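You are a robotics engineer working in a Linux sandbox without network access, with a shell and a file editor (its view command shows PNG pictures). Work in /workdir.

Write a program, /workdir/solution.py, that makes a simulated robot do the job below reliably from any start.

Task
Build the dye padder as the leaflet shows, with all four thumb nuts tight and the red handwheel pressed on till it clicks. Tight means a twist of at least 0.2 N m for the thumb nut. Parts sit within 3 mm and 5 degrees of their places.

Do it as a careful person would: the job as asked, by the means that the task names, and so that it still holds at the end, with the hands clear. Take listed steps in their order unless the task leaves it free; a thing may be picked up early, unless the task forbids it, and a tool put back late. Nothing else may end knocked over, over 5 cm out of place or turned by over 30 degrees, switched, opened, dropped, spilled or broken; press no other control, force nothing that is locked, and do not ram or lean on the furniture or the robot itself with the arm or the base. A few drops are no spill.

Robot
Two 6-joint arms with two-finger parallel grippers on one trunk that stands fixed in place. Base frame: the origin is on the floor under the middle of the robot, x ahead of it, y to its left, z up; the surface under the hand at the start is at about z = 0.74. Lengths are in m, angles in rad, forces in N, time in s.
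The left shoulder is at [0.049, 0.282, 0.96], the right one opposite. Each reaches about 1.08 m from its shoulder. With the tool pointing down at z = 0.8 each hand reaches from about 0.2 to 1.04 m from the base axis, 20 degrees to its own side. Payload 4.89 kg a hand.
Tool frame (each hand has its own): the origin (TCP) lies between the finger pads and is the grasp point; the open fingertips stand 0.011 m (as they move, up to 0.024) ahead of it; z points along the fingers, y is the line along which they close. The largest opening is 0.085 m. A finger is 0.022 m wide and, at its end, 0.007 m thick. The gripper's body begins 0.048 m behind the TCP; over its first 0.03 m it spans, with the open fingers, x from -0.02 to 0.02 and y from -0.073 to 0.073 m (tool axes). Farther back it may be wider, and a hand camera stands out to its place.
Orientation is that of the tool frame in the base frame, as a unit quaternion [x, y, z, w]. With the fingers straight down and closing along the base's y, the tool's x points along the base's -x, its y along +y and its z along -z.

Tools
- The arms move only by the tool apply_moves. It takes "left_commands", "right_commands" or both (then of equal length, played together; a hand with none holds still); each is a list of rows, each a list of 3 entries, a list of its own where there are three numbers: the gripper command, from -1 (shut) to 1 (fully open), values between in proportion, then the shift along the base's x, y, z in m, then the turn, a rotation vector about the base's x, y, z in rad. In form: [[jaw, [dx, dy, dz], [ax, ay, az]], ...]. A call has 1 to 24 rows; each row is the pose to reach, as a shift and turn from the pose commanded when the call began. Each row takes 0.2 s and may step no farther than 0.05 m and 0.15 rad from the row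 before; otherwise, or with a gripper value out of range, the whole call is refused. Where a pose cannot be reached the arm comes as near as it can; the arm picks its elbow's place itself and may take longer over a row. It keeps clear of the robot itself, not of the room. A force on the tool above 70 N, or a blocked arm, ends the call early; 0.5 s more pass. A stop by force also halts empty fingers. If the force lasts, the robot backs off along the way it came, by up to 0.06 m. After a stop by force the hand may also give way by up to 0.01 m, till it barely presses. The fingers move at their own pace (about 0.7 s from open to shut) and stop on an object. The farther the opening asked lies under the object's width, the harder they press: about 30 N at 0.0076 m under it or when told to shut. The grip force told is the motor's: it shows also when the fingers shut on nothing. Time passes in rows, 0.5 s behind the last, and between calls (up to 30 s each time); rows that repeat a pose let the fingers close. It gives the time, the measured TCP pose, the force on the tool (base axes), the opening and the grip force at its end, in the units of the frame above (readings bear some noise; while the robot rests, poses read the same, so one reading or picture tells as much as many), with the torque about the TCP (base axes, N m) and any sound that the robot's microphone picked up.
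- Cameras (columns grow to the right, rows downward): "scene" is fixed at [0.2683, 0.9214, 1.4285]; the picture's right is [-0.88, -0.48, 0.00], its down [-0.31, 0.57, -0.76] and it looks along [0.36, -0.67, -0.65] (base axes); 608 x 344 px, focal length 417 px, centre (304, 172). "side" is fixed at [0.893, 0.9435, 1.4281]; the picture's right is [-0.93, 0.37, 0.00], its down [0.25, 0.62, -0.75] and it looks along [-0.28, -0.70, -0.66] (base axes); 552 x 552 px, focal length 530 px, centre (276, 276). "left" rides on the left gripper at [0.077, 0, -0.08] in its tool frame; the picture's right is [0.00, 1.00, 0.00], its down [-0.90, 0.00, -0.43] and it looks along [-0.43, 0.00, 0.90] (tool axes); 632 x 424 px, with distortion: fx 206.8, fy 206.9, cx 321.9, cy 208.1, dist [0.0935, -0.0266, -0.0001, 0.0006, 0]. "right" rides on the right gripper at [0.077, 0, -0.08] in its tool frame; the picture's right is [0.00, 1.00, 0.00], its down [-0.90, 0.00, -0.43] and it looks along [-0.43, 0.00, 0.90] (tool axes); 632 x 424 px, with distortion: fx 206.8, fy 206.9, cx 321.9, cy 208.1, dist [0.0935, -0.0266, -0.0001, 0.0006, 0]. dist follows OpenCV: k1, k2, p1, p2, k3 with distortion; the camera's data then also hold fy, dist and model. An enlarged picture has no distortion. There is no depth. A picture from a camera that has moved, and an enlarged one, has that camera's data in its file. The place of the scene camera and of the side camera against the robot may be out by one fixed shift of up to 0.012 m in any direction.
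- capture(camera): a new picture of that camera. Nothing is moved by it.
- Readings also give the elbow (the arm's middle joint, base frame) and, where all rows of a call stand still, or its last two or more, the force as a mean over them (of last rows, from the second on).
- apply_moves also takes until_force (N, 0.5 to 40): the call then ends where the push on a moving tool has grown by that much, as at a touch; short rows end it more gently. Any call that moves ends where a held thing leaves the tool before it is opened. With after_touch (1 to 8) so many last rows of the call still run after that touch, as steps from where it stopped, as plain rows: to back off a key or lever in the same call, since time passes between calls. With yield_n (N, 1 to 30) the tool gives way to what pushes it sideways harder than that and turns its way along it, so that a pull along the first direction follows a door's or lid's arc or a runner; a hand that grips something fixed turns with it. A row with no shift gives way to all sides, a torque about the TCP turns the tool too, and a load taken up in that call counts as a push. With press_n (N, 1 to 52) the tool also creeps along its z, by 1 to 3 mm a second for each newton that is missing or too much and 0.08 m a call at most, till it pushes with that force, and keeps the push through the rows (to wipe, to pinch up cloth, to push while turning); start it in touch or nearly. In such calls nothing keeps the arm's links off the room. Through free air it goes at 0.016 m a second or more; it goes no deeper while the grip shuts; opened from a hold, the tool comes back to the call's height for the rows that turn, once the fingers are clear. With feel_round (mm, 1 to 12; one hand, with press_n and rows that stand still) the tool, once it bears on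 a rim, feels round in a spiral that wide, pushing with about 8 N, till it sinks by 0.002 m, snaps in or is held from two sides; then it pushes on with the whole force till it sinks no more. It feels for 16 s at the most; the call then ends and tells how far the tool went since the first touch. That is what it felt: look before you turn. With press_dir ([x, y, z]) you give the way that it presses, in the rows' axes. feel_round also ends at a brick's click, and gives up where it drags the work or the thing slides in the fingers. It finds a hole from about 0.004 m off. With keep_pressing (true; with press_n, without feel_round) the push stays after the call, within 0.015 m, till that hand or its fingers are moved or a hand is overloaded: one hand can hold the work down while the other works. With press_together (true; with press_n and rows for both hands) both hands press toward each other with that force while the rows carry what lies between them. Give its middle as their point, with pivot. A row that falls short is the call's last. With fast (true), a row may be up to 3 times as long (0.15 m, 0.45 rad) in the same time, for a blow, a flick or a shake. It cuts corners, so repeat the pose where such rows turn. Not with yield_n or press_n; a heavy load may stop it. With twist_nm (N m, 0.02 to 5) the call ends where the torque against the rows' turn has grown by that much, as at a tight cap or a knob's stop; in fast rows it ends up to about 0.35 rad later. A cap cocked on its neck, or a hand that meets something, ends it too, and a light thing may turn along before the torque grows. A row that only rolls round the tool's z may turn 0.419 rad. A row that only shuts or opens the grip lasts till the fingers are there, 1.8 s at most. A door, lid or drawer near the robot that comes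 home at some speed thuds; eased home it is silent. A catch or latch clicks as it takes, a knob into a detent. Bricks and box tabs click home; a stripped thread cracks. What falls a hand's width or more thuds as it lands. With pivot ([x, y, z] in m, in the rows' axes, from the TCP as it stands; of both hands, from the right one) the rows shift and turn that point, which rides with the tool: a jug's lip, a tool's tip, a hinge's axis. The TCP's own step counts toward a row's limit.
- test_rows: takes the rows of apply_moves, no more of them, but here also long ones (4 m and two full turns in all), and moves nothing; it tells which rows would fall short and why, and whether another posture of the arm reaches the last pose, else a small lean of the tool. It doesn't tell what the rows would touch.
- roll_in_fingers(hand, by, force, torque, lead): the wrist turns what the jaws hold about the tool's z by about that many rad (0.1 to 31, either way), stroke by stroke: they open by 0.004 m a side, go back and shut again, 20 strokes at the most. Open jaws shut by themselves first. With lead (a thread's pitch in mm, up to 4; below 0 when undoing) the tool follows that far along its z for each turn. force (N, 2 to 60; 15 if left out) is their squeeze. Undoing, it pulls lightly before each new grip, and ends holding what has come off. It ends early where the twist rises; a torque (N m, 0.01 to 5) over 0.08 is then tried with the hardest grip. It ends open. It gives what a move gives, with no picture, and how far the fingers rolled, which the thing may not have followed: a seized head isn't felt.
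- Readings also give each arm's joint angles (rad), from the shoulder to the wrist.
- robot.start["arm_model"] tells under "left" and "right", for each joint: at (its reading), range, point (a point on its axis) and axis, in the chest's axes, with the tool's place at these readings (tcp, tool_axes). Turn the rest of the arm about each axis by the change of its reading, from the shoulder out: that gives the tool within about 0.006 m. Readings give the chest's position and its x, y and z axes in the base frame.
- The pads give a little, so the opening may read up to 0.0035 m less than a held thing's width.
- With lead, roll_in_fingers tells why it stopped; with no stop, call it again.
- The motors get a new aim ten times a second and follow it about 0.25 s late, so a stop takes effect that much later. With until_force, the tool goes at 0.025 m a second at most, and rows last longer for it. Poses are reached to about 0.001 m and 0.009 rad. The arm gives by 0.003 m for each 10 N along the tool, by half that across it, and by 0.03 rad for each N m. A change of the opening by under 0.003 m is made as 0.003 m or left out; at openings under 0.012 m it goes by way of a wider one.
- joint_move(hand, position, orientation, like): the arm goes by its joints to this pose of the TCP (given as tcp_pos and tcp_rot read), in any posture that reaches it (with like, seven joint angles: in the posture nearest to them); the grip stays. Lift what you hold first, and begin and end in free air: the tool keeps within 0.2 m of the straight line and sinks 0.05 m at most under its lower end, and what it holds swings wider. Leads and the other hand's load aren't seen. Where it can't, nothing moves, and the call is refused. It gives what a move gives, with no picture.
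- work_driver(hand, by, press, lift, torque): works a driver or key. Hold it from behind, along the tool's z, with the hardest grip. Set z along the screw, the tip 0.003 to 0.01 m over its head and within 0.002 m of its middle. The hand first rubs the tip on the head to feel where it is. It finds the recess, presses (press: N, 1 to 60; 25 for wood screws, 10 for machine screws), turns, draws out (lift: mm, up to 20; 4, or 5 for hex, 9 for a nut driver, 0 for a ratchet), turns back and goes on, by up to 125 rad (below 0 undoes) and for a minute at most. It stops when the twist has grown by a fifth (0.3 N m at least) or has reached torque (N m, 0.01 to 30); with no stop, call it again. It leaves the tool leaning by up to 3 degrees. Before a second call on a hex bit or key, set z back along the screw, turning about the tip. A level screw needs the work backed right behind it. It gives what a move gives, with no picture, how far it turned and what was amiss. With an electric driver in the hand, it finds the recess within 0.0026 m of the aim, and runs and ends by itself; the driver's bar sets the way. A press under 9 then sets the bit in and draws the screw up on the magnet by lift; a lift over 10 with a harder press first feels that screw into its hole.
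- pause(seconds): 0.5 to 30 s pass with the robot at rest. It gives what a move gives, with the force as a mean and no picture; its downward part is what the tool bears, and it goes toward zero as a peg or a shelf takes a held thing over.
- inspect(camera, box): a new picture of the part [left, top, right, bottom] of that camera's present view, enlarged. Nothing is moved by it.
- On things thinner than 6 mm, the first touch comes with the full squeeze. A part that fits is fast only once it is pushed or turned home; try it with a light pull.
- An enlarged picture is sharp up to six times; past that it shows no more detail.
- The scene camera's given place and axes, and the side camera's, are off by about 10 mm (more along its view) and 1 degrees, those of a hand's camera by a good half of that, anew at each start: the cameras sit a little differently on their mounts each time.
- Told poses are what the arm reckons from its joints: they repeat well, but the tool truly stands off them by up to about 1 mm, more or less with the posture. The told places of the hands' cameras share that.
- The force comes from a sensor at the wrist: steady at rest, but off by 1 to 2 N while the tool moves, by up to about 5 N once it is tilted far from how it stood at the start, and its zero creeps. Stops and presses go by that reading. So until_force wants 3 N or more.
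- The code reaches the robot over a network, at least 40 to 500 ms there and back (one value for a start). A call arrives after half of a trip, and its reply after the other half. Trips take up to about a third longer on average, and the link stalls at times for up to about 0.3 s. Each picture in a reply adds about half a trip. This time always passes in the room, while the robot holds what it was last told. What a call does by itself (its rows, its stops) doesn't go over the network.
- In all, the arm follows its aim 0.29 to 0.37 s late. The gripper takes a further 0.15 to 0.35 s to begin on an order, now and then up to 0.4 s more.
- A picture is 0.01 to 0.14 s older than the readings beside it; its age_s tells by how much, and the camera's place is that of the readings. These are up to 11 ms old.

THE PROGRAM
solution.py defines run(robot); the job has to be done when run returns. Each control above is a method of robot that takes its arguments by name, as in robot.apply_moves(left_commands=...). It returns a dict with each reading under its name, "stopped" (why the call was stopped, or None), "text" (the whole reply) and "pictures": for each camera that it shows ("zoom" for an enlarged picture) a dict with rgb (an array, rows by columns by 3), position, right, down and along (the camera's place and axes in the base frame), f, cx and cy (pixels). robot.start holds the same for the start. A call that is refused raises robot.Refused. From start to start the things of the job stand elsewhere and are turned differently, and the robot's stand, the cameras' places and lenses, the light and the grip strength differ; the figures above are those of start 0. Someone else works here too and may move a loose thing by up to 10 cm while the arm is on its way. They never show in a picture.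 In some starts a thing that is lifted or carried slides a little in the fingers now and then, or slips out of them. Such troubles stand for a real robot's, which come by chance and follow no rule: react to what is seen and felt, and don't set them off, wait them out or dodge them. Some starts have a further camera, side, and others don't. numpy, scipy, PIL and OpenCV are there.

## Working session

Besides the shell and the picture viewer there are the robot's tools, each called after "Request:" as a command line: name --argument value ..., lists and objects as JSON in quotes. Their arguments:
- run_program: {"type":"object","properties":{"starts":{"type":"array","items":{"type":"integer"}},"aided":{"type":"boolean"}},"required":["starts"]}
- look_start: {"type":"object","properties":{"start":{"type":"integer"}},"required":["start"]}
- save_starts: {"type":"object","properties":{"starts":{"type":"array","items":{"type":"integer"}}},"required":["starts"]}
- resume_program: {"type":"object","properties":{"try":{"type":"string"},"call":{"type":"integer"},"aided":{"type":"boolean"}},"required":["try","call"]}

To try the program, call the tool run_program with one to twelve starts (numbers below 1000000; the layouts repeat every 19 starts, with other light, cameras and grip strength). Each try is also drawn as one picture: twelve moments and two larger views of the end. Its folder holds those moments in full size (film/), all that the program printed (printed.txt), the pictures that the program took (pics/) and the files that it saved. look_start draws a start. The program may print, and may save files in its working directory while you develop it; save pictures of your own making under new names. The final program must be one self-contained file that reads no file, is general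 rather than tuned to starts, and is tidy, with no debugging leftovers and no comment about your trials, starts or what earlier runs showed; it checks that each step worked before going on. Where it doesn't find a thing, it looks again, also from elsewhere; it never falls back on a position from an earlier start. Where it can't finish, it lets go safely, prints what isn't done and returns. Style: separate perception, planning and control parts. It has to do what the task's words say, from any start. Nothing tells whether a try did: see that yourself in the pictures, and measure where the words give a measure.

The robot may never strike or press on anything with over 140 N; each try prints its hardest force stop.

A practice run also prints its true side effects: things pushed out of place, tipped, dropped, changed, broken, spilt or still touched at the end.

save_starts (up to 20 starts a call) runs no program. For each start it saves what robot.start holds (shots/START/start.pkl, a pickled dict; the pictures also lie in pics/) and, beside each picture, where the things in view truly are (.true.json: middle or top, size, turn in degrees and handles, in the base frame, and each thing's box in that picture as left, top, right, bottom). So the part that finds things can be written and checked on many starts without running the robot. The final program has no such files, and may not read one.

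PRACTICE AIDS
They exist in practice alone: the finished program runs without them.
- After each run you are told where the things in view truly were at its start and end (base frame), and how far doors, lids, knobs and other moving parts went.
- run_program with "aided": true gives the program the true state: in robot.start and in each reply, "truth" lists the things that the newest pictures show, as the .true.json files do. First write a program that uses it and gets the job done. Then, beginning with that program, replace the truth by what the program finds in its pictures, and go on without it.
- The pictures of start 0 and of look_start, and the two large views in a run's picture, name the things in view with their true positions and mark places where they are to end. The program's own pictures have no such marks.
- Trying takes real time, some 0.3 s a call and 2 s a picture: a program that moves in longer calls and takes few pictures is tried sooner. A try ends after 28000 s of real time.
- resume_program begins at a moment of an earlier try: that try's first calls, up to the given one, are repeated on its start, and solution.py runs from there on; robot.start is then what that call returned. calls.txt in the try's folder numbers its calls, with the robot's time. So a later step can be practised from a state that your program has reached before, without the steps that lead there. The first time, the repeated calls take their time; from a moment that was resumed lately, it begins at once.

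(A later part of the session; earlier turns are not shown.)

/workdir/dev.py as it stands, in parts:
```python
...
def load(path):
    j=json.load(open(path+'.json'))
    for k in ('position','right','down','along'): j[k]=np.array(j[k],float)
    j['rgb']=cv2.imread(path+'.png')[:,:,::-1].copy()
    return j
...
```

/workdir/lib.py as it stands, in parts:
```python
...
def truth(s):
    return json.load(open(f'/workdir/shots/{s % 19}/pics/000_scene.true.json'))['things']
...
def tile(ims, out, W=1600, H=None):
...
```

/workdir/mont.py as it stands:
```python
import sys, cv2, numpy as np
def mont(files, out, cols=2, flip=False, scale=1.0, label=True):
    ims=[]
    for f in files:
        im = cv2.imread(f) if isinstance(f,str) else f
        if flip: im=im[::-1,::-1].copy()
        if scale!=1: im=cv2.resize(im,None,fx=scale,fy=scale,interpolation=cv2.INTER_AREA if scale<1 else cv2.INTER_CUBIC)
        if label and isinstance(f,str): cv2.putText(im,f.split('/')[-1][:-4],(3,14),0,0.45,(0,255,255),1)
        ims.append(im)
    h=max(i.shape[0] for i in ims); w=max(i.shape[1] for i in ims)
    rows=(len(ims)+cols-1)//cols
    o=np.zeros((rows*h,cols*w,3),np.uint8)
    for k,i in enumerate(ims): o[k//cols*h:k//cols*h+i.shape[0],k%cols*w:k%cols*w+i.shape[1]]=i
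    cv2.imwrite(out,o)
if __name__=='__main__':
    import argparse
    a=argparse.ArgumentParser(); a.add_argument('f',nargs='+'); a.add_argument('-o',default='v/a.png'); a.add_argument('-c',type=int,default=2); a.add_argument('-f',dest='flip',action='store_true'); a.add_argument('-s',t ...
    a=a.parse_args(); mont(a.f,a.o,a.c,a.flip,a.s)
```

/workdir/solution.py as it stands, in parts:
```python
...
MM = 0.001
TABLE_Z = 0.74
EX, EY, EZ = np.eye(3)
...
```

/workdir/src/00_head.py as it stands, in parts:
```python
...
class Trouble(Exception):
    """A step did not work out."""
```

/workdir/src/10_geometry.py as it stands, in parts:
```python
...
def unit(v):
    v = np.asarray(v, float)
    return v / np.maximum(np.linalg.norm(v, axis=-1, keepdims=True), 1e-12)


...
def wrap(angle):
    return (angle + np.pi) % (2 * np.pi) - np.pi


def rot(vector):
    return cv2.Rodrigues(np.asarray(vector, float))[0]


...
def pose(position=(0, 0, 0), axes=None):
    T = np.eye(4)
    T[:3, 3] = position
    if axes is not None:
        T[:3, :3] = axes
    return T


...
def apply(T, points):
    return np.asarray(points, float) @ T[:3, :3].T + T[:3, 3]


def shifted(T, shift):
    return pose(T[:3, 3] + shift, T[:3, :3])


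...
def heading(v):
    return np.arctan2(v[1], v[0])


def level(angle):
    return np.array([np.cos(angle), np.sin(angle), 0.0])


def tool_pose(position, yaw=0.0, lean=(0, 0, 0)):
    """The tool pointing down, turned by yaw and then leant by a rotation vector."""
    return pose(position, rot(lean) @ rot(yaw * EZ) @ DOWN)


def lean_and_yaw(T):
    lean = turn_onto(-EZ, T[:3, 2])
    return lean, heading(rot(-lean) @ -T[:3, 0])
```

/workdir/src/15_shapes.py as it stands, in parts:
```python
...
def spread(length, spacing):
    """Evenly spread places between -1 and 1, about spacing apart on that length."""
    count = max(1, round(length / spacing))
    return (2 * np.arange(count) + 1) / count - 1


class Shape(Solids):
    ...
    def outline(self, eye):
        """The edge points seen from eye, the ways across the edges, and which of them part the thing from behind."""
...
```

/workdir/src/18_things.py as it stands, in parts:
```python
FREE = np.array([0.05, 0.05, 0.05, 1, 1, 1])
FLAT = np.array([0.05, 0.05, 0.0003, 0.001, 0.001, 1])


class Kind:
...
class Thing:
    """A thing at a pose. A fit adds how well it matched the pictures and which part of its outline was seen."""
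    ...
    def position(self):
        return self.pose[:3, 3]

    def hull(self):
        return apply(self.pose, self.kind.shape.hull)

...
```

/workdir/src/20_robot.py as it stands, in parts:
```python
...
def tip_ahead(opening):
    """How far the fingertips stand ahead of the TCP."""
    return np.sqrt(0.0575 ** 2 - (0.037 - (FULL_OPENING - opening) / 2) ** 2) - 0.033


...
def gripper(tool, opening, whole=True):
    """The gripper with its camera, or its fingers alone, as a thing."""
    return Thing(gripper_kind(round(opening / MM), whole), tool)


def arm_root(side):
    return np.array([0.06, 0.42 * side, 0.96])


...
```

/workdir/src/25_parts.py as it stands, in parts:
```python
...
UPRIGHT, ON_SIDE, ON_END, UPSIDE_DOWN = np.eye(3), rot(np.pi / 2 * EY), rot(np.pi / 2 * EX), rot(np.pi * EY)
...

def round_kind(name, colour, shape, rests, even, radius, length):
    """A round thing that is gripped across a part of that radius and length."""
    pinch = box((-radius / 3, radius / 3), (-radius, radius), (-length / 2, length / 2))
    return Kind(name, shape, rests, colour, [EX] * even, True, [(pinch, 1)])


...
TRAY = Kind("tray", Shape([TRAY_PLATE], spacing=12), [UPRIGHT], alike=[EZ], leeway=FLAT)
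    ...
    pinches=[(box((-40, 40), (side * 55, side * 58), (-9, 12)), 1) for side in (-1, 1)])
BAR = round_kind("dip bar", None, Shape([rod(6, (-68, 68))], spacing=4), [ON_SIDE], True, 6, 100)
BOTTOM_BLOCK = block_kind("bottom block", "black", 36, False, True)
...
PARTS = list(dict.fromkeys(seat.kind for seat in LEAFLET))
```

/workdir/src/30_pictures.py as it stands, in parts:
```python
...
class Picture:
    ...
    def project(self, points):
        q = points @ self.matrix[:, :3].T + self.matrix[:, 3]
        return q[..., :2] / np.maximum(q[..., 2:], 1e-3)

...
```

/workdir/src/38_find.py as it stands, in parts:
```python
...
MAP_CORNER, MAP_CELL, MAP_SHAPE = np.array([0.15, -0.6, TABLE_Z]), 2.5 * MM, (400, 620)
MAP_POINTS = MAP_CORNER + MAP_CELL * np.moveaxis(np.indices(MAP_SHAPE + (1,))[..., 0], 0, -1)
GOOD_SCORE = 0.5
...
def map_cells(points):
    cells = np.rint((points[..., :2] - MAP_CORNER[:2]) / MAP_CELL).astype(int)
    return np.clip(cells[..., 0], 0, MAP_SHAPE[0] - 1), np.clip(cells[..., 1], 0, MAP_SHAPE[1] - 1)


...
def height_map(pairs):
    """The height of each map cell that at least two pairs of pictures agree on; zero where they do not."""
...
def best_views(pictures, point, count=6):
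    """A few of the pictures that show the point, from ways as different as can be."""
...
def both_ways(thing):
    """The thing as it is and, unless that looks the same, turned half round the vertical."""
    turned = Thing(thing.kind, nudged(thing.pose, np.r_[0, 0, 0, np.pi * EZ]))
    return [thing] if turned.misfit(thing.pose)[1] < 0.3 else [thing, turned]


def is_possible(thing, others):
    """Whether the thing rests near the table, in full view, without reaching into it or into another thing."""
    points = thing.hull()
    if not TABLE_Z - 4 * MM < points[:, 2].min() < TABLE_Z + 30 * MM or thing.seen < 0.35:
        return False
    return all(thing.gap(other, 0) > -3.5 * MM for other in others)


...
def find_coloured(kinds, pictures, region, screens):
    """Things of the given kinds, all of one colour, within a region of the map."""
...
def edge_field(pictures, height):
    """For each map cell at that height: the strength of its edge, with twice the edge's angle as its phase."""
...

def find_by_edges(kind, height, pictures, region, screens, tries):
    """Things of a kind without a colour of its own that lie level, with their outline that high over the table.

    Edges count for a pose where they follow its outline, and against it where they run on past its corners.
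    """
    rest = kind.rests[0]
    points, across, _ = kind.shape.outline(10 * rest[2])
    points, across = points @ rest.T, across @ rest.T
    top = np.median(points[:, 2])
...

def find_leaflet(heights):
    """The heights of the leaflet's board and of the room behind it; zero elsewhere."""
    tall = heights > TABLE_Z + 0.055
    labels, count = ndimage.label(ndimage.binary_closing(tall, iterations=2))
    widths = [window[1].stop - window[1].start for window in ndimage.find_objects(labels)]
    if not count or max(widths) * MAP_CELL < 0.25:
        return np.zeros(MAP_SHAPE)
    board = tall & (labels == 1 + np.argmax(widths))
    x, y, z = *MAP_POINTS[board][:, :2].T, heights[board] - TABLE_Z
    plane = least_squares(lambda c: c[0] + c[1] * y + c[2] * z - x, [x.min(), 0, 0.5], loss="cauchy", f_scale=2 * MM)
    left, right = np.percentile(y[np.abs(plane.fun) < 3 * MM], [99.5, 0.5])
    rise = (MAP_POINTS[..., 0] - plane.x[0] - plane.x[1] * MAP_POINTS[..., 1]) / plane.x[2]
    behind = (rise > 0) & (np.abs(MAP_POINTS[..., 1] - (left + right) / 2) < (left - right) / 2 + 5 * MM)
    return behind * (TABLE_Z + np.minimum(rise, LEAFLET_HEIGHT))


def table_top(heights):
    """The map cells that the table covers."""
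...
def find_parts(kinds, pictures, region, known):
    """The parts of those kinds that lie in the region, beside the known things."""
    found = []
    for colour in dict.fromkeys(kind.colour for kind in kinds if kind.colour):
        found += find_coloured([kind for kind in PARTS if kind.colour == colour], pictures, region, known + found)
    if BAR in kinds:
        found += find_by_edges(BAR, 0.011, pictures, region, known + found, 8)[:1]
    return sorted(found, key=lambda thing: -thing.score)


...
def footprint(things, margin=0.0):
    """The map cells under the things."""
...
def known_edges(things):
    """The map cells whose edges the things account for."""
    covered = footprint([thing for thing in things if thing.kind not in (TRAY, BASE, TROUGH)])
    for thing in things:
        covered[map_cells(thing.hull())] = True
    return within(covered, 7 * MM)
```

```bash
cd /workdir; python - <<'E'
f='src/38_find.py'
s=open(f).read()
a=s.index('def find_by_edges'); b=s.index('def find_leaflet')
s=s[:a]+'''def edge_pattern(kind):
    """Where a level thing has edges, seen from above: places, the ways across them, and their weights."""
    if kind.is_round:
        radius, _, half = kind.shape.half
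        along, aside = np.meshgrid(np.arange(-half - 0.02, half + 0.02, MAP_CELL), np.arange(-5, 6) * radius / 2)
        weights = np.where((np.abs(along) < half) & (np.abs(aside) < 1.6 * radius), 1.0, -0.7)
        return np.c_[along.ravel(), aside.ravel(), 0 * along.ravel()], np.full(along.size, np.pi / 2), weights.ravel()
    points, across, _ = kind.shape.outline(10 * EZ)
    low = np.abs(points[:, 2] - np.median(points[:, 2])) < 7 * MM
    return points[low], heading(across[low].T), np.ones(low.sum())


def find_by_edges(kind, height, pictures, region, screens, tries):
    """Things of a kind without a colour of its own that lie level, with their outline that high over the table."""
    points, angles, weights = edge_pattern(kind)
    spectrum = fft.fft2(edge_field(pictures, height) * (region & ~known_edges(screens)))
    best, best_yaw = np.zeros(MAP_SHAPE, np.float32), np.zeros(MAP_SHAPE)
    for yaw in np.arange(0, np.pi if len(kind.alike) > 1 else 2 * np.pi, 3 * MM / kind.shape.radius):
        cells = np.rint(points @ rot(yaw * EZ).T / MAP_CELL).astype(int)
        template = np.zeros(MAP_SHAPE, np.complex64)
        np.add.at(template, (cells[:, 0], cells[:, 1]), weights * np.exp(2j * (angles + yaw)))
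        likeness = fft.ifft2(spectrum * fft.fft2(template).conj()).real
        best_yaw[likeness > best] = yaw
        best = np.maximum(best, likeness)
    best *= region
    peaks = np.argwhere((best == ndimage.maximum_filter(best, 7)) & (best > 0.3 * best.max()))
    fits = []
    for i, j in sorted(peaks.tolist(), key=lambda cell: -best[tuple(cell)])[:tries]:
        place = MAP_POINTS[i, j] + (height - np.median(points[:, 2])) * EZ
        guess, views = Thing(kind, pose(place, rot(best_yaw[i, j] * EZ) @ kind.rests[0])), best_views(pictures, place, 8)
        fits += [(best[i, j], fit(way, views, screens, (5, 3, 2), kind.leeway)) for way in both_ways(guess)]
    found = []
    for _, thing in sorted(fits, key=lambda pair: -pair[0] * pair[1].score):
        if thing.score > 0.8 * GOOD_SCORE and is_possible(thing, screens + found):
            found.append(thing)
    return found


'''+s[b:]
s=s.replace("find_by_edges(BAR, 0.011, pictures, region, known + found, 8)[:1]","find_by_edges(BAR, 0.012, pictures, region, known + found, 6)[:1]")
s=s.replace("if thing.kind not in (TRAY, BASE, TROUGH)])","if thing.kind.colour and thing.kind is not TROUGH])")
open(f,'w').write(s)
E
cat > src/39_scene.py <<'E'


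def refind(thing, pictures, screens):
    """A part near where it was last seen, also if it lies in another way there; None if it is gone."""
    kind, best = thing.kind, fit(thing, pictures, screens)
    if best.score < 0.72 and kind.shape.radius < 0.06:
        floor = thing.hull()[:, 2].min()
        for rest, yaw in itertools.product(kind.rests, np.arange(8) * np.pi / 4):
            place = np.r_[thing.position[:2], floor - (kind.shape.hull @ rest[2]).min()]
            other = fit(Thing(kind, pose(place, rot(yaw * EZ) @ rest)), pictures, screens)
            best = max(best, other, key=lambda found: found.score * is_possible(found, []))
    best = fit(best, pictures, screens, (2, 1))
    return best if best.score > GOOD_SCORE and is_possible(best, []) else None


def highest_around(heights, radius):
    size = 2 * round(radius / MAP_CELL) + 1
    return cv2.dilate(heights, cv2.getStructuringElement(cv2.MORPH_ELLIPSE, (size, size)))


class Scene:
    """What is known of the table and the things on it. ground holds the heights of all that has no model."""

    def __init__(self):
        self.table = np.ones(MAP_SHAPE, bool)
        self.ground = self.high_ground = np.full(MAP_SHAPE, TABLE_Z)
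        self.base, self.trays, self.loose, self.filled = None, [], [], []

    def seated(self, seat):
        return Thing(seat.kind, self.base.pose @ seat.pose)

    def padder(self):
        return [self.base] + [self.seated(seat) for seat in self.filled] if self.base else []

    def things(self, without=None):
        return [thing for thing in self.padder() + self.trays + self.loose if thing is not without]

    def read(self, rows):
        """Finds everything anew in rows of pictures that were taken side by side."""
        pictures = [picture for row in rows for picture in row]
        heights = height_map([pair for row in rows for pair in zip(row, row[1:])])
        leaflet = find_leaflet(heights)
        self.table = table_top(heights)
        region = self.table & (leaflet == 0)
        bases = find_by_edges(BASE, PLATE * MM, pictures, region, [], 4)
        if not bases:
            raise Trouble("the base is not to be seen")
        self.base = bases[0]
        self.trays = [max((fit(way, best_views(pictures, tray.position, 8), (), (1.5,), FLAT / 30)
                           for kind in (PEG_TRAY, SADDLE_TRAY) for way in both_ways(Thing(kind, tray.pose))),
                          key=lambda found: found.score)
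                      for tray in find_by_edges(TRAY, 8 * MM, pictures, region, self.padder(), 5)[:2]]
        wanted = {seat.kind for seat in LEAFLET[len(self.filled):]}
        self.loose = find_parts(wanted, pictures, region, self.padder() + self.trays)
        rest = np.where(footprint(self.things(), 12 * MM), 0, heights).astype(np.float32)
        rest = ndimage.grey_opening(np.where(rest > TABLE_Z + 7 * MM, rest, TABLE_Z), 3)
        self.ground = np.maximum(highest_around(rest, 3 * MM), highest_around(leaflet, 10 * MM))
        self.high_ground = highest_around(self.ground, 0.05)

    def gaps(self, body, enough, without=None):
        """The distances, up to enough, from a moving body to the ground and to each thing."""
        points = body.hull()
        yield (points[:, 2] - self.ground[map_cells(points)]).min()
        for thing in self.things(without):
            yield body.gap(thing, enough)

    def suits(self, arm):
        """Whether an arm reaches its pose with its wrist clear of everything."""
        low = arm.joints[arm.joints[:, 2] < TABLE_Z + (POST_TOP + 70) * MM]
        return (arm.reaches and np.all(arm.joints[:, 2] > self.high_ground[map_cells(arm.joints)] + 0.07)
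                and (not len(low) or all(thing.distance(low).min() > 0.07 for thing in self.things())))

    def room(self, things):
        """For each map cell: how far it is from those things, from what has no model and from the table's edge."""
        free = self.table & (self.ground < TABLE_Z + 4 * MM) & ~footprint(things)
        return cv2.distanceTransform(free.astype(np.uint8), cv2.DIST_L2, 5) * MAP_CELL
E
cat > src/40_paths.py <<'E'


# ---------------------------------------------------------------------------------------------
# Planning: paths and views
# ---------------------------------------------------------------------------------------------

TRAVEL_MARGIN = 0.018


def drawn_back(tool, distance):
    return shifted(tool, -distance * tool[:3, 2])


def between(side, start, goal, step, turn=0.135):
    """Tool poses on the straight way to the goal; the wrist rolls the way round that its range allows."""
    ends = []
    for tool in (start, goal):
        arm, (lean, yaw) = Arm(side, tool), lean_and_yaw(tool)
        ends.append(np.r_[tool[:3, 3], lean, arm.heading + arm.roll + wrap(yaw - arm.heading - arm.roll)])
    way = ends[1] - ends[0]
    count = int(max(np.linalg.norm(way[:3]) / step, (np.linalg.norm(way[3:6]) + abs(way[6])) / turn)) + 1
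    return [tool_pose(row[:3], row[6], row[3:6]) for row in np.linspace(*ends, count + 1)[1:]]


def tool_gaps(scene, tool, opening, held, enough):
    """The distances from the gripper and from what it holds to everything else."""
    yield from scene.gaps(gripper(tool, opening), enough)
    if held:
        yield from scene.gaps(Thing(held.kind, tool @ held.pose), enough)


def plan_travel(scene, side, start, goal, opening, held):
    """Corners of a clear path: straight if that will do, else over the things and, if need be, nearer the robot."""
    margins = [min(tool_gaps(scene, end, opening, held, TRAVEL_MARGIN)) - 2 * MM for end in (start, goal)]

    def is_clear(first, second, margin):
        return all(scene.suits(Arm(side, tool)) and all(gap >= margin for gap in tool_gaps(scene, tool, opening, held, TRAVEL_MARGIN))
                   for tool in between(side, first, second, 0.02))

    def over(end, height, inward):
        return shifted(end, max(height - end[2, 3], 0) * EZ + inward * unit((arm_root(side) - end[:3, 3]) * [1, 1, 0]))

    if is_clear(start, goal, TRAVEL_MARGIN - 3 * MM):
        return [goal]
    for margin in (TRAVEL_MARGIN - 3 * MM, max(min(margins), 3 * MM)):
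        for height in np.arange(max(start[2, 3], goal[2, 3]), 1.15, 0.03):
            corners = [next((top for top in (over(end, height, inward) for inward in (0, 0.05, 0.12))
                             if is_clear(end, top, min(least, margin))), None) for end, least in zip((start, goal), margins)]
            if all(corner is not None for corner in corners) and is_clear(*corners, margin):
                return corners + [goal]
    raise Trouble("there is no clear way for the arm")


def plan_views(scene, side, thing):
    """Up to three tool poses from which the hand's camera sees a thing from near by and from different sides."""
    middle, best = apply(thing.pose, thing.kind.shape.middle), []
    distance = 0.15 + 0.8 * np.linalg.norm(thing.kind.shape.half)
    for farther, turn, lean in itertools.product((0, 0.04, 0.1), (0, 0.5, -0.5, 1, -1), (0, 0.35)):
        yaw = Arm(side, tool_pose(middle)).heading + turn
        axes = tool_pose((0, 0, 0), yaw, -lean * level(yaw + np.pi / 2))[:3, :3]
        tools = [pose(middle - axes @ ((distance + farther) * unit(sight) + CAMERA_MOUNT[:3, 3]), axes)
                 for sight in ((-0.1, -0.45, 1), (-0.5, 0, 1), (-0.1, 0.45, 1))]
        tools = [tool for tool in tools if scene.suits(Arm(side, tool))
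                 and min(tool_gaps(scene, tool, FULL_OPENING, None, TRAVEL_MARGIN)) >= TRAVEL_MARGIN]
        best = max(best, tools, key=len)
        if len(best) == 3:
            break
    return best
E
cat > src/42_grasps.py <<'E'


# ---------------------------------------------------------------------------------------------
# Planning: grasps
# ---------------------------------------------------------------------------------------------

SLACK, TIGHT, STEEPEST_LEAN = 4 * MM, 1 * MM, np.radians(62)


class Grasp(NamedTuple):
    """The tool's pose in a part's frame, and the part's width there."""
    tool: np.ndarray
    width: float
    cost: float

    @property
    def opening(self):
        return min(max(self.width + 2 * SLACK, 0.014), FULL_OPENING)


class Transfer(NamedTuple):
    """How a hand takes a part and the pose in which it sets it down."""
    cost: float
    side: int
    grasp: Grasp
    pick: np.ndarray
    goal: np.ndarray


@functools.cache
def grasps_of(kind):
    """All grasps of a kind; those cost least whose pads bear widely, deeply and near the part's middle."""
    grasps = []
    for face, axis in kind.pinches:
        centre, half, closing = face[:3], face[3:6], np.eye(3)[axis]
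        spots = half * list(itertools.product(*[[0] if k == axis else spread(2 * half[k], MM) for k in range(3)]))
        for angle in np.arange(24) * np.pi / 12:
            approach = rot(angle * closing) @ np.roll(closing, 1)
            across = np.cross(closing, approach)
            for offset in (0, -0.012, 0.012) if (spots @ across).max() > 0.025 else (0,):
                under = spots[np.abs(spots @ across - offset) < 9 * MM]
                depths = under @ approach - (under @ approach).min()
                for bite in np.array([6, 8, 10, 13, 17, 22, 28]) * MM:
                    bearing = under[depths < bite - 2 * MM]
                    cost = (2 * MM / np.sqrt(bearing.var(0).sum()) + 2 * MM / bite + 10 * abs(offset)
                            + 5 * np.linalg.norm(bearing.mean(0)))
                    tcp = centre + offset * across + ((under @ approach).min() + bite - tip_ahead(2 * half[axis])) * approach
                    grasps += [Grasp(pose(tcp, np.c_[way * across, way * closing, approach]), 2 * half[axis], cost)
                               for way in ((1,) if kind.is_round else (1, -1))]
                    if bite > depths.max() + 9 * MM:
                        break
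    return grasps


def same_poses(kind, place):
    """The poses in which a part looks as it does in that one."""
    poses = place @ kind.alike
    if not kind.is_round:
        return poses
    return np.array([T @ pose(axes=rot((heading(T[2]) + step * np.pi / 12) * EZ)) for T in poses for step in range(24)])


def hold_cost(scene, side, tool, grasp, way, without):
    """The cost of holding a part at a tool pose and of moving it along way from there; infinite if it can't be done."""
    arms = [Arm(side, end) for end in (tool, drawn_back(tool, 0.04), shifted(tool, way))]
    if not all(scene.suits(arm) for arm in arms):
        return np.inf
    least = SLACK
    bodies = ([(gripper(drawn_back(tool, back), grasp.opening), None) for back in (0, 0.012, 0.04)]
              + [(gripper(shifted(tool, up * unit(way)), grasp.width), without) for up in (0, 0.012, 0.03)])
    for gap in (gap for body, other in bodies for gap in scene.gaps(body, SLACK, other)):
        if gap < TIGHT:
            return np.inf
        least = min(least, gap)
    return 100 * (SLACK - least) + 0.03 * abs(arms[0].roll) + 3 * max(arms[2].span - 0.72, 0)


def plan_transfer(scene, side, part, goals, way):
    """The cheapest way for one hand to bring a part to one of the goal poses, coming from along way; or None."""
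    grasps = grasps_of(part.kind)
    approaches = np.array([grasp.tool[:3, 2] for grasp in grasps])
    ends = [(same_poses(part.kind, part.pose), 0.04 * EZ, part, 0.6), (np.array(goals), way, None, 1.0)]
    leans = [np.arccos(np.clip(-approaches @ poses[:, 2, :3].T, -1, 1)) for poses, *_ in ends]
    leans = [np.where(lean < STEEPEST_LEAN, end[3] * lean, np.inf) for lean, end in zip(leans, ends)]
    bounds = leans[0].min(1) + leans[1].min(1) + [grasp.cost for grasp in grasps]
    best = Transfer(np.inf, side, None, None, None)
    for n in np.argsort(bounds):
        total, chosen = bounds[n], []
        for (poses, leaving, without, _), lean in zip(ends, leans):
            extra, place = best.cost - total, None
            for k in np.argsort(lean[n], kind="stable") if extra > 0 else []:
                if lean[n, k] == np.inf or lean[n, k] - lean[n].min() >= extra:
                    break
                cost = lean[n, k] - lean[n].min() + hold_cost(scene, side, poses[k] @ grasps[n].tool, grasps[n], leaving, without)
                if cost < extra:
                    extra, place = cost, poses[k]
            if place is None:
                break
            total, chosen = total + extra, chosen + [place]
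        else:
            best = Transfer(total, side, grasps[n], chosen[0] @ grasps[n].tool, chosen[1])
    return best if best.grasp else None


def entry(scene, seat):
    """The shift from a seat to where its part is clear of the posts, or of the shaft."""
    if seat.kind is WHEEL:
        return 0.024 * scene.base.pose[:3, 0]
    return (TABLE_Z + (POST_TOP + 8) * MM - scene.seated(seat).hull()[:, 2].min()) * EZ


def plan_mounting(scene, side, part, seat):
    return plan_transfer(scene, side, part, same_poses(part.kind, scene.seated(seat).pose), entry(scene, seat))


def plan_turning(scene, side, part, seat):
    """A transfer to a free spot that both hands reach, where the part lies as nearly as can be as in its seat."""
    reach = np.max([np.linalg.norm(MAP_POINTS[..., :2] - arm_root(side)[:2], axis=-1) for side in (-1, 1)], axis=0)
    room = np.minimum(scene.room(scene.things(part)), scene.room(scene.padder()) - 0.02)
    worth = np.minimum(room, 0.1) - np.maximum(reach - 0.8, 0) - np.maximum(0.34 - MAP_POINTS[..., 0], 0) - 0.02 * reach
    spot, kind = MAP_POINTS[np.unravel_index(worth.argmax(), MAP_SHAPE)], part.kind
    ups = same_poses(kind, seat.pose)[:, 2, :3]
    for rest in sorted(kind.rests, key=lambda rest: -(ups @ rest[2]).max()):
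        place = spot - (kind.shape.hull @ rest[2]).min() * EZ
        goals = [pose(place, rot(yaw * EZ) @ rest) for yaw in np.arange(12) * np.pi / 6]
        if kind.is_round and abs(rest[2, 2]) < 0.99:
            goals = [T for goal in goals for T in same_poses(kind, goal)[::6]]
        transfer = plan_transfer(scene, side, part, goals, 0.04 * EZ)
        if transfer:
            return transfer
    return None
E
cat > src/44_drag.py <<'E'


# ---------------------------------------------------------------------------------------------
# Planning: drawing the base to where both hands reach it
# ---------------------------------------------------------------------------------------------

HITCH = 0.147
POST_SPOTS = np.array(POSTS) @ [MM, 1j * MM]
PLATE_RIM = BASE.shape.hull[BASE.shape.hull[:, 2] < MM][::3, :2] @ [1, 1j]


def cells_of(spots):
    return map_cells(np.stack([spots.real, spots.imag], axis=-1))


def trail(middle, turn, post, ends, steps):
    """How the base follows a post that is drawn straight to each of ends. Places and turns are complex numbers."""
    start = middle + turn * post
    ahead, path = np.full(ends.shape, turn * post / abs(post)), []
    for step in range(1, steps + 1):
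        ahead = HITCH * ahead + (ends - start) / steps
        ahead /= np.abs(ahead)
        turns = ahead * abs(post) / post
        path.append((start + (ends - start) * step / steps - turns * post, turns))
    return np.array(path)


def site_cost(room, middles, turns):
    """How badly the base stands for the work; zero where all is well."""
    posts = middles[..., None] + turns[..., None] * POST_SPOTS
    reach = np.max([np.abs(posts - arm_root(side)[:2] @ [1, 1j]).max(-1) for side in (-1, 1)], axis=0)
    clear = room[cells_of(middles[..., None] + turns[..., None] * PLATE_RIM)].min(-1)
    return (10 * np.maximum(reach - 0.8, 0) + 10 * np.maximum(0.03 - clear, 0)
            + 10 * np.maximum(0.31 - posts.real.min(-1), 0))


def pulls(room, middle, turn):
    """The pulls that keep the base clear of all else, best first: cost, post, its end, the base's place and turn."""
    grid = np.arange(-0.4, 0.41, 0.02)
    shifts = (grid[:, None] + 1j * grid).ravel()
    margin = min(0.012, room[cells_of(middle + turn * PLATE_RIM)].min() - MM)
    options = []
    for post in POST_SPOTS:
        ends = middle + turn * post + shifts[(np.abs(np.angle(shifts / (turn * post))) < 1.9) & (np.abs(shifts) > 0.03)]
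        middles, turns = trail(middle, turn, post, ends, 20).transpose(1, 0, 2)
        clear = room[cells_of(middles[..., None] + turns[..., None] * PLATE_RIM)].min((0, 2))
        costs = (site_cost(room, middles[-1], turns[-1]) + 0.2 * np.abs(ends - middle - turn * post)
                 + 3 * np.maximum(0.03 - clear, 0))
        options += [(costs[n], post, ends[n], middles[-1, n], turns[-1, n]) for n in np.flatnonzero(clear >= margin)]
    return sorted(options, key=lambda option: option[0])


def plan_pull(scene):
    """A hand's side and its tool poses for drawing the base to a better place; None if it stands well enough."""
    room, base = scene.room(scene.things(scene.base)), scene.base.pose
    middle, turn = base[:2, 3] @ [1, 1j], base[:2, 0] @ [1, 1j]
    now = site_cost(room, np.array(middle), np.array(turn))
    if now < 0.25:
        return None
    for cost, post, end, *_ in pulls(room, middle, turn)[:200]:
        if cost > now - 0.05:
            break
        steps = int(abs(end - middle - turn * post) / 0.01) + 1
        path = [(middle, turn)] + list(trail(middle, turn, post, np.array([end]), steps)[..., 0])
        for side, yaw in itertools.product((1, -1), (0, np.pi)):
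            grip = tool_pose((post.real, post.imag, (POST_TOP - 32) * MM), yaw)
            tools = [pose((m.real, m.imag, TABLE_Z), rot(np.angle(t) * EZ)) @ grip for m, t in path]
            if (all(scene.suits(Arm(side, tool)) for tool in tools + [drawn_back(tools[0], 0.08), drawn_back(tools[-1], 0.08)])
                    and all(min(scene.gaps(gripper(tool, 0.024), SLACK, scene.base)) >= SLACK for tool in tools[::3])):
                return side, tools
    return None
E
cat > t13.py <<'E'
from lib import *
def rows_of(S):
    rows=[]
    for p in S:
        if rows and rows[-1][-1].hand==p.hand and abs(rows[-1][-1].eye[0]-p.eye[0])<0.03: rows[-1].append(p)
        else: rows.append([p])
    return rows
NAMES={'padder base':BASE,'dye trough':TROUGH,'dip bar':BAR,'bottom bearing block':BOTTOM_BLOCK,'double bearing block':DOUBLE_BLOCK,'cap bearing block':CAP_BLOCK,'black roller':BLACK_ROLLER,'orange roller':ORANGE_ROLLER,'spring buffer':BUFFER,'thumb nut':NUT}
if __name__=='__main__':
  for s in map(int,sys.argv[2:]):
    S=pictures(sys.argv[1],s,'survey'); sc=Scene(); t0=time.time(); sc.read(rows_of(S)); msg=[]
    for k in PARTS:
        n=sum(x.kind is k for x in LEAFLET); f=[t for t in sc.loose if t.kind is k]
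        if len(f)<n: msg.append('MISSING %s'%k.name)
        if len(f)>n: msg.append('extra %s %.2f/%.2f (%.0f %.0f)'%(k.name,f[n].score,f[n-1].score,*f[n].position[:2]*1000))
    for t in truth(s):
        k=NAMES[t['name']]; f=sorted([apply(x.pose,k.shape.middle)-t['centre'] for x in sc.things() if x.kind is k],key=np.linalg.norm)
        if f and np.linalg.norm(f[0])>0.003: msg.append('OFF %s %s'%(k.name,(f[0]*1000).round()))
    print(s,'%.0fs'%(time.time()-t0),len(sc.trays),'; '.join(msg),flush=True)
    save_scene(sc,f'v/scene{s}.pkl')
E
cat >> lib.py <<'E'
KINDS={k.name:k for k in PARTS+[BASE,TRAY,PEG_TRAY,SADDLE_TRAY]}
def save_scene(sc,f):
    enc=lambda t:(t.kind.name,t.pose,t.score)
    pickle.dump(dict(table=sc.table,ground=sc.ground.astype(np.float32),base=enc(sc.base),trays=[enc(t) for t in sc.trays],loose=[enc(t) for t in sc.loose],n=len(sc.filled)),open(f,'wb'))
def load_scene(f):
    d=pickle.load(open(f,'rb')); sc=Scene()
    def dec(e): t=Thing(KINDS[e[0]],e[1]); t.score=e[2]; return t
    sc.table=d['table']; sc.ground=d['ground']; sc.high_ground=highest_around(sc.ground,.05); sc.base=dec(d['base']); sc.trays=[dec(e) for e in d['trays']]; sc.loose=[dec(e) for e in d['loose']]; sc.filled=LEAFLET[:d['n']]
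    return sc
E
(python t13.py 009 10 11 12 13 14 > v/o1.txt 2>&1 &  python t13.py 009 15 16 17 18 > v/o2.txt 2>&1; wait); cat v/o1.txt v/o2.txt
```

```text
10 11s 2 OFF dip bar [40. -3.  1.]
11 13s 2 OFF dip bar [ 115. -293.   -3.]
12 12s 2 
13 12s 2 MISSING handwheel
14 11s 2 MISSING trough; MISSING spring buffer; MISSING handwheel; OFF dip bar [ 1.  3. -2.]; OFF spring buffer [104.  70.   8.]
15 12s 2 MISSING thumb nut
16 12s 2 MISSING orange roller
17 12s 2 MISSING thumb nut; OFF dip bar [  89. -135.   -4.]; OFF thumb nut [ 2. -0. -4.]
18 12s 2 extra black roller 0.51/0.85 (639 877); OFF dip bar [ 1.  2. -4.]; OFF spring buffer [0. 0. 5.]
```

```bash
cd /workdir; python - <<'E'
f='src/39_scene.py'
s=open(f).read()
a=s.index('        self.trays = [max('); b=s.index('        rest = np.where(footprint')
s=s[:a]+'''        plates = find_by_edges(TRAY, 8 * MM, pictures, region, self.padder(), 5)[:2]
        self.trays = [tray_on(plate, pictures) for plate in plates]
        wanted = {seat.kind for seat in LEAFLET[len(self.filled):]}
        self.loose = find_parts(wanted, pictures, region, self.padder() + plates)
'''+s[b:]
s=s.replace('''def highest_around''','''def tray_on(plate, pictures):
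    """The tray whose pegs or saddles show on that plate."""
    return max((fit(way, best_views(pictures, plate.position, 8), (), (1.5,), FLAT / 30)
                for kind in (PEG_TRAY, SADDLE_TRAY) for way in both_ways(Thing(kind, plate.pose))),
               key=lambda tray: tray.score)


def highest_around''')
open(f,'w').write(s)
E
cat > t11.py <<'E'
from lib import *
import lib
from t13 import rows_of
ims=[]
for s in (10,11,17):
    S=pictures('009',s,'survey'); sc=load_scene(f'v/scene{s}.pkl'); H=height_map([p for r in rows_of(S) for p in zip(r,r[1:])])
    K=[t for t in sc.things() if t.kind is not BAR and t not in sc.trays]+[Thing(TRAY,t.pose) for t in sc.trays]
    region=table_top(H)&(find_leaflet(H)==0)
    old=lib.fit
    def f(w,*a):
        r=old(w,*a); print('  ',w.position[:2].round(3),'->',(r.position*1000).round(),round(r.score,2),round(r.seen,2),is_possible(r,K)); return r
    lib.fit=f; print(s,[t['centre'] for t in truth(s) if t['name']=='dip bar']); find_by_edges(BAR,.012,S,region,K,4); lib.fit=old
    F=edge_field(S,0.012)*(region&~known_edges(K))
    hsv=np.dstack([(np.angle(F)%(2*np.pi))/np.pi*90,np.full(F.shape,255),np.clip(np.abs(F)*400,0,255)]).astype(np.uint8)
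    ims.append(cv2.cvtColor(hsv,cv2.COLOR_HSV2BGR)[140:380,100:560].copy())
S=pictures('009',14,'survey')
for c in ([0.733,0.733,.759],[0.655,-0.181,0.749]):
  for p in best_views(S,np.array(c),2):
    u=p.project(np.array(c)).astype(int); ims.append(p.rgb[max(0,u[1]-110):u[1]+110,max(0,u[0]-150):u[0]+150,::-1])
tile(ims,'v/a.png',1400)
E
python t11.py
```

```text
10 [[0.8, 0.459, 0.754]]
   [0.81 0.46] -> [802. 460. 750.] 0.7 0.97 False
   [0.91 0.14] -> [905. 145. 751.] 0.35 1.0 True
   [ 0.7  -0.33] -> [ 696. -334.  750.] 0.41 1.0 True
   [0.91 0.24] -> [910. 241. 745.] 0.44 1.0 True
11 [[0.836, 0.504, 0.754]]
   [0.84 0.51] -> [839. 508. 748.] 0.67 0.89 False
   [0.95 0.14] -> [958. 136. 750.] 0.47 1.0 True
   [0.95 0.21] -> [951. 211. 751.] 0.54 1.0 True
   [0.95 0.17] -> [951. 172. 751.] 0.54 1.0 True
17 [[0.859, 0.357, 0.754]]
   [0.86 0.36] -> [862. 360. 750.] 0.62 0.97 True
   [0.95 0.26] -> [953. 261. 750.] 0.44 1.0 True
   [0.95 0.22] -> [948. 222. 750.] 0.49 1.0 True
   [ 0.74 -0.37] -> [ 738. -370.  754.] 0.38 1.0 True
```

View /workdir/v/a.png

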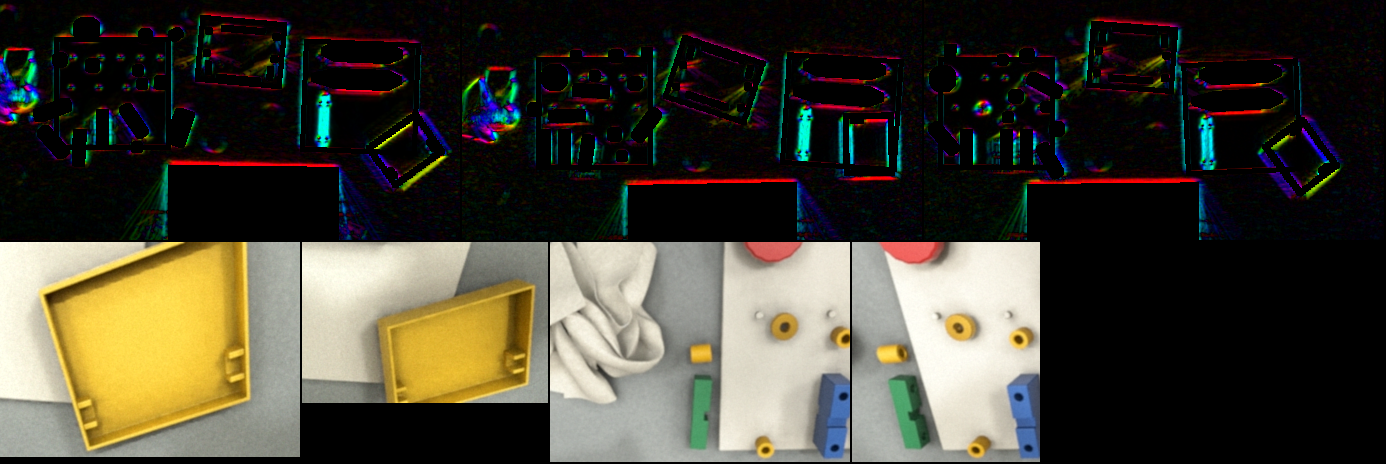

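```bash
cd /workdir; python - <<'E'
def sub(f,a,b,c=1):
    s=open(f).read(); assert s.count(a)>=1,(f,a); open(f,'w').write(s.replace(a,b) if c==0 else s.replace(a,b,c))
sub('src/18_things.py','''FLAT = np.array([0.05, 0.05, 0.0003, 0.001, 0.001, 1])
''','''FLAT = np.array([0.05, 0.05, 0.0003, 0.001, 0.001, 1])
PINNED = np.array([0.05, 0.05, 1e-5, 1e-4, 1e-4, 1])
''')
sub('src/25_parts.py','''def round_kind(name, colour, shape, rests, even, radius, length):''','''def round_kind(name, colour, shape, rests, even, radius, length, leeway=FREE):''')
sub('src/25_parts.py','''[EX] * even, True, [(pinch, 1)])''','''[EX] * even, True, [(pinch, 1)], leeway)''')
sub('src/25_parts.py','''[ON_SIDE], True, 6, 100)''','''[ON_SIDE], True, 6, 100, PINNED)''')
sub('src/38_find.py','''        place = MAP_POINTS[i, j] + (height - np.median(points[:, 2])) * EZ
''','''        place = floor_at(MAP_POINTS[i, j], screens) - (kind.shape.hull @ kind.rests[0][2]).min() * EZ
''')
sub('src/38_find.py','''def edge_pattern(''','''def floor_at(spot, things):
    """The point over a spot of the table on which something would lie there."""
    column = np.r_[spot[:2], TABLE_Z] + np.arange(0, 0.02, 0.5 * MM)[:, None] * EZ
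    solid = [n for thing in things for n in np.flatnonzero(thing.distance(column) < 0.1 * MM)]
    return column[max(solid, default=0)]


def edge_pattern(''')
sub('src/39_scene.py','''    kind, best = thing.kind, fit(thing, pictures, screens)''','''    kind, best = thing.kind, fit(thing, pictures, screens, leeway=thing.kind.leeway)''')
sub('src/39_scene.py','''screens, (2, 1))''','''screens, (2, 1), kind.leeway)''')
E
cat > t11.py <<'E'
from lib import *
import lib
from t13 import rows_of
def dbg(run,s,colour,c,r=0.05):
    S=pictures(run,s,'survey'); sc=load_scene(f'v/scene{s}.pkl')
    K=[sc.base]+[Thing(TRAY,t.pose) for t in sc.trays]
    region=np.linalg.norm(MAP_POINTS[...,:2]-c[:2],axis=-1)<r
    old=lib.fit; og=lib.guesses
    def f(w,*a):
        q=old(w,*a); print('  ',w.kind.name,(w.position*1000).round(),w.pose[2,:3].round(1),'->',(q.position*1000).round(),q.pose[2,:3].round(2),round(q.score,2),round(q.seen,2),is_possible(q,K)); return q
    def g(k,*a):
        o=og(k,*a); print(k.name,[round(x[0],2) for x in o]); return o
    lib.fit=f; lib.guesses=g; print('==',s,c); F=find_coloured([k for k in PARTS if k.colour==colour],S,region,K); lib.fit=old; lib.guesses=og
    return S,F
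if __name__=='__main__':
    dbg('009',14,'yellow',[0.733,0.733,.759],0.12); dbg('009',14,'yellow',[0.655,-0.181,0.749],.025); dbg('009',17,'yellow',[0.821,-0.019,0.75],.025);dbg('009',18,'yellow',[0.645, 0.045, 0.749],.025)
E
python t11.py
```

```text
== 14 [0.733, 0.733, 0.759]
trough [np.float64(0.42)]
spring buffer [np.float64(0.5), np.float64(0.02)]
thumb nut [np.float64(0.3), np.float64(0.07), np.float64(0.41), np.float64(0.1)]
   trough [735. 738. 752.] [0. 0. 1.] -> [732. 734. 760.] [ 0.07 -0.02  1.  ] 0.71 1.0 True
   trough [735. 738. 752.] [0. 0. 1.] -> [732. 734. 760.] [-0.07  0.02  1.  ] 0.79 1.0 True
   spring buffer [708. 762. 750.] [0. 0. 1.] -> [708. 764. 746.] [0.03 0.09 1.  ] 0.09 1.0 False
   thumb nut [710. 762. 745.] [-0.  0. -1.] -> [711. 761. 748.] [-0.41 -0.1  -0.91] 0.07 1.0 True
spring buffer []
thumb nut []
== 14 [0.655, -0.181, 0.749]
spring buffer [np.float64(0.67), np.float64(0.84)]
thumb nut [np.float64(0.65), np.float64(0.79), np.float64(0.56), np.float64(0.63)]
   spring buffer [ 655. -180.  750.] [0. 0. 1.] -> [ 656. -180.  748.] [ 0.23 -0.09  0.97] 0.49 1.0 False
   spring buffer [ 655. -180.  755.] [-1.  0.  0.] -> [ 656. -180.  755.] [-0.98 -0.01  0.2 ] 0.47 1.0 True
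   thumb nut [ 658. -180.  750.] [0. 0. 1.] -> [ 660. -182.  748.] [0.22 0.18 0.96] 0.33 1.0 True
   thumb nut [ 658. -180.  752.] [-1.  0.  0.] -> [ 656. -179.  751.] [-1.  -0.   0.1] 0.46 1.0 True
   thumb nut [ 658. -180.  752.] [-1.  0.  0.] -> [ 655. -181.  748.] [-1.   -0.    0.08] 0.46 1.0 False
   thumb nut [ 655. -182.  745.] [-0.  0. -1.] -> [ 654. -182.  748.] [ 0.02  0.22 -0.98] 0.32 1.0 True
   thumb nut [ 655. -180.  752.] [-0.7  0.   0.7] -> [ 656. -181.  748.] [-0.86 -0.06  0.5 ] 0.46 1.0 False
   thumb nut [ 655. -180.  752.] [-0.7  0.   0.7] -> [ 660. -181.  746.] [-0.86  0.02  0.52] 0.41 1.0 False
== 17 [0.821, -0.019, 0.75]
spring buffer [np.float64(0.67), np.float64(0.83)]
thumb nut [np.float64(0.7), np.float64(0.74), np.float64(0.6), np.float64(0.68)]
   spring buffer [822. -17. 750.] [0. 0. 1.] -> [822. -18. 749.] [-0.33  0.02  0.94] 0.5 0.95 True
   spring buffer [822. -17. 750.] [-1.  0.  0.] -> [820. -18. 749.] [-1.   -0.01  0.1 ] 0.48 0.9 True
   thumb nut [822. -17. 750.] [0. 0. 1.] -> [822. -19. 748.] [ 0.22 -0.33  0.92] 0.68 0.95 True
   thumb nut [822. -17. 752.] [-1.  0.  0.] -> [820. -18. 754.] [-0.99  0.    0.1 ] 0.53 1.0 True
   thumb nut [822. -17. 752.] [-1.  0.  0.] -> [822. -16. 750.] [-0.99 -0.01 -0.15] 0.51 1.0 True
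   thumb nut [822. -17. 745.] [-0.  0. -1.] -> [822. -19. 748.] [-0.21 -0.28 -0.94] 0.56 0.96 True
   thumb nut [820. -17. 752.] [-0.7  0.   0.7] -> [821. -17. 751.] [-0.47 -0.03  0.88] 0.58 0.99 True
   thumb nut [820. -17. 752.] [-0.7  0.   0.7] -> [822. -17. 750.] [-0.56 -0.05  0.83] 0.56 0.98 True
== 18 [0.645, 0.045, 0.749]
spring buffer [np.float64(0.69), np.float64(0.89)]
thumb nut [np.float64(0.67), np.float64(0.77), np.float64(0.56), np.float64(0.63)]
   spring buffer [645.  45. 750.] [0. 0. 1.] -> [645.  45. 747.] [ 0.24 -0.09  0.97] 0.52 1.0 False
   spring buffer [645.  45. 750.] [-1.  0.  0.] -> [645.  45. 754.] [-0.99  0.01 -0.17] 0.56 1.0 True
   thumb nut [648.  45. 750.] [0. 0. 1.] -> [648.  45. 749.] [0.2  0.23 0.95] 0.37 1.0 True
   thumb nut [643.  45. 752.] [-1.  0.  0.] -> [645.  45. 747.] [-0.99 -0.    0.12] 0.48 1.0 False
   thumb nut [643.  45. 752.] [-1.  0.  0.] -> [646.  45. 747.] [-1.    0.    0.04] 0.5 1.0 False
   thumb nut [645.  45. 745.] [-0.  0. -1.] -> [646.  45. 747.] [-0.26  0.11 -0.96] 0.29 1.0 True
   thumb nut [645.  45. 752.] [-0.7  0.   0.7] -> [646.  45. 747.] [-0.85 -0.02  0.53] 0.48 1.0 False
   thumb nut [645.  45. 752.] [-0.7  0.   0.7] -> [646.  45. 746.] [-0.72  0.01  0.69] 0.4 1.0 False
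```

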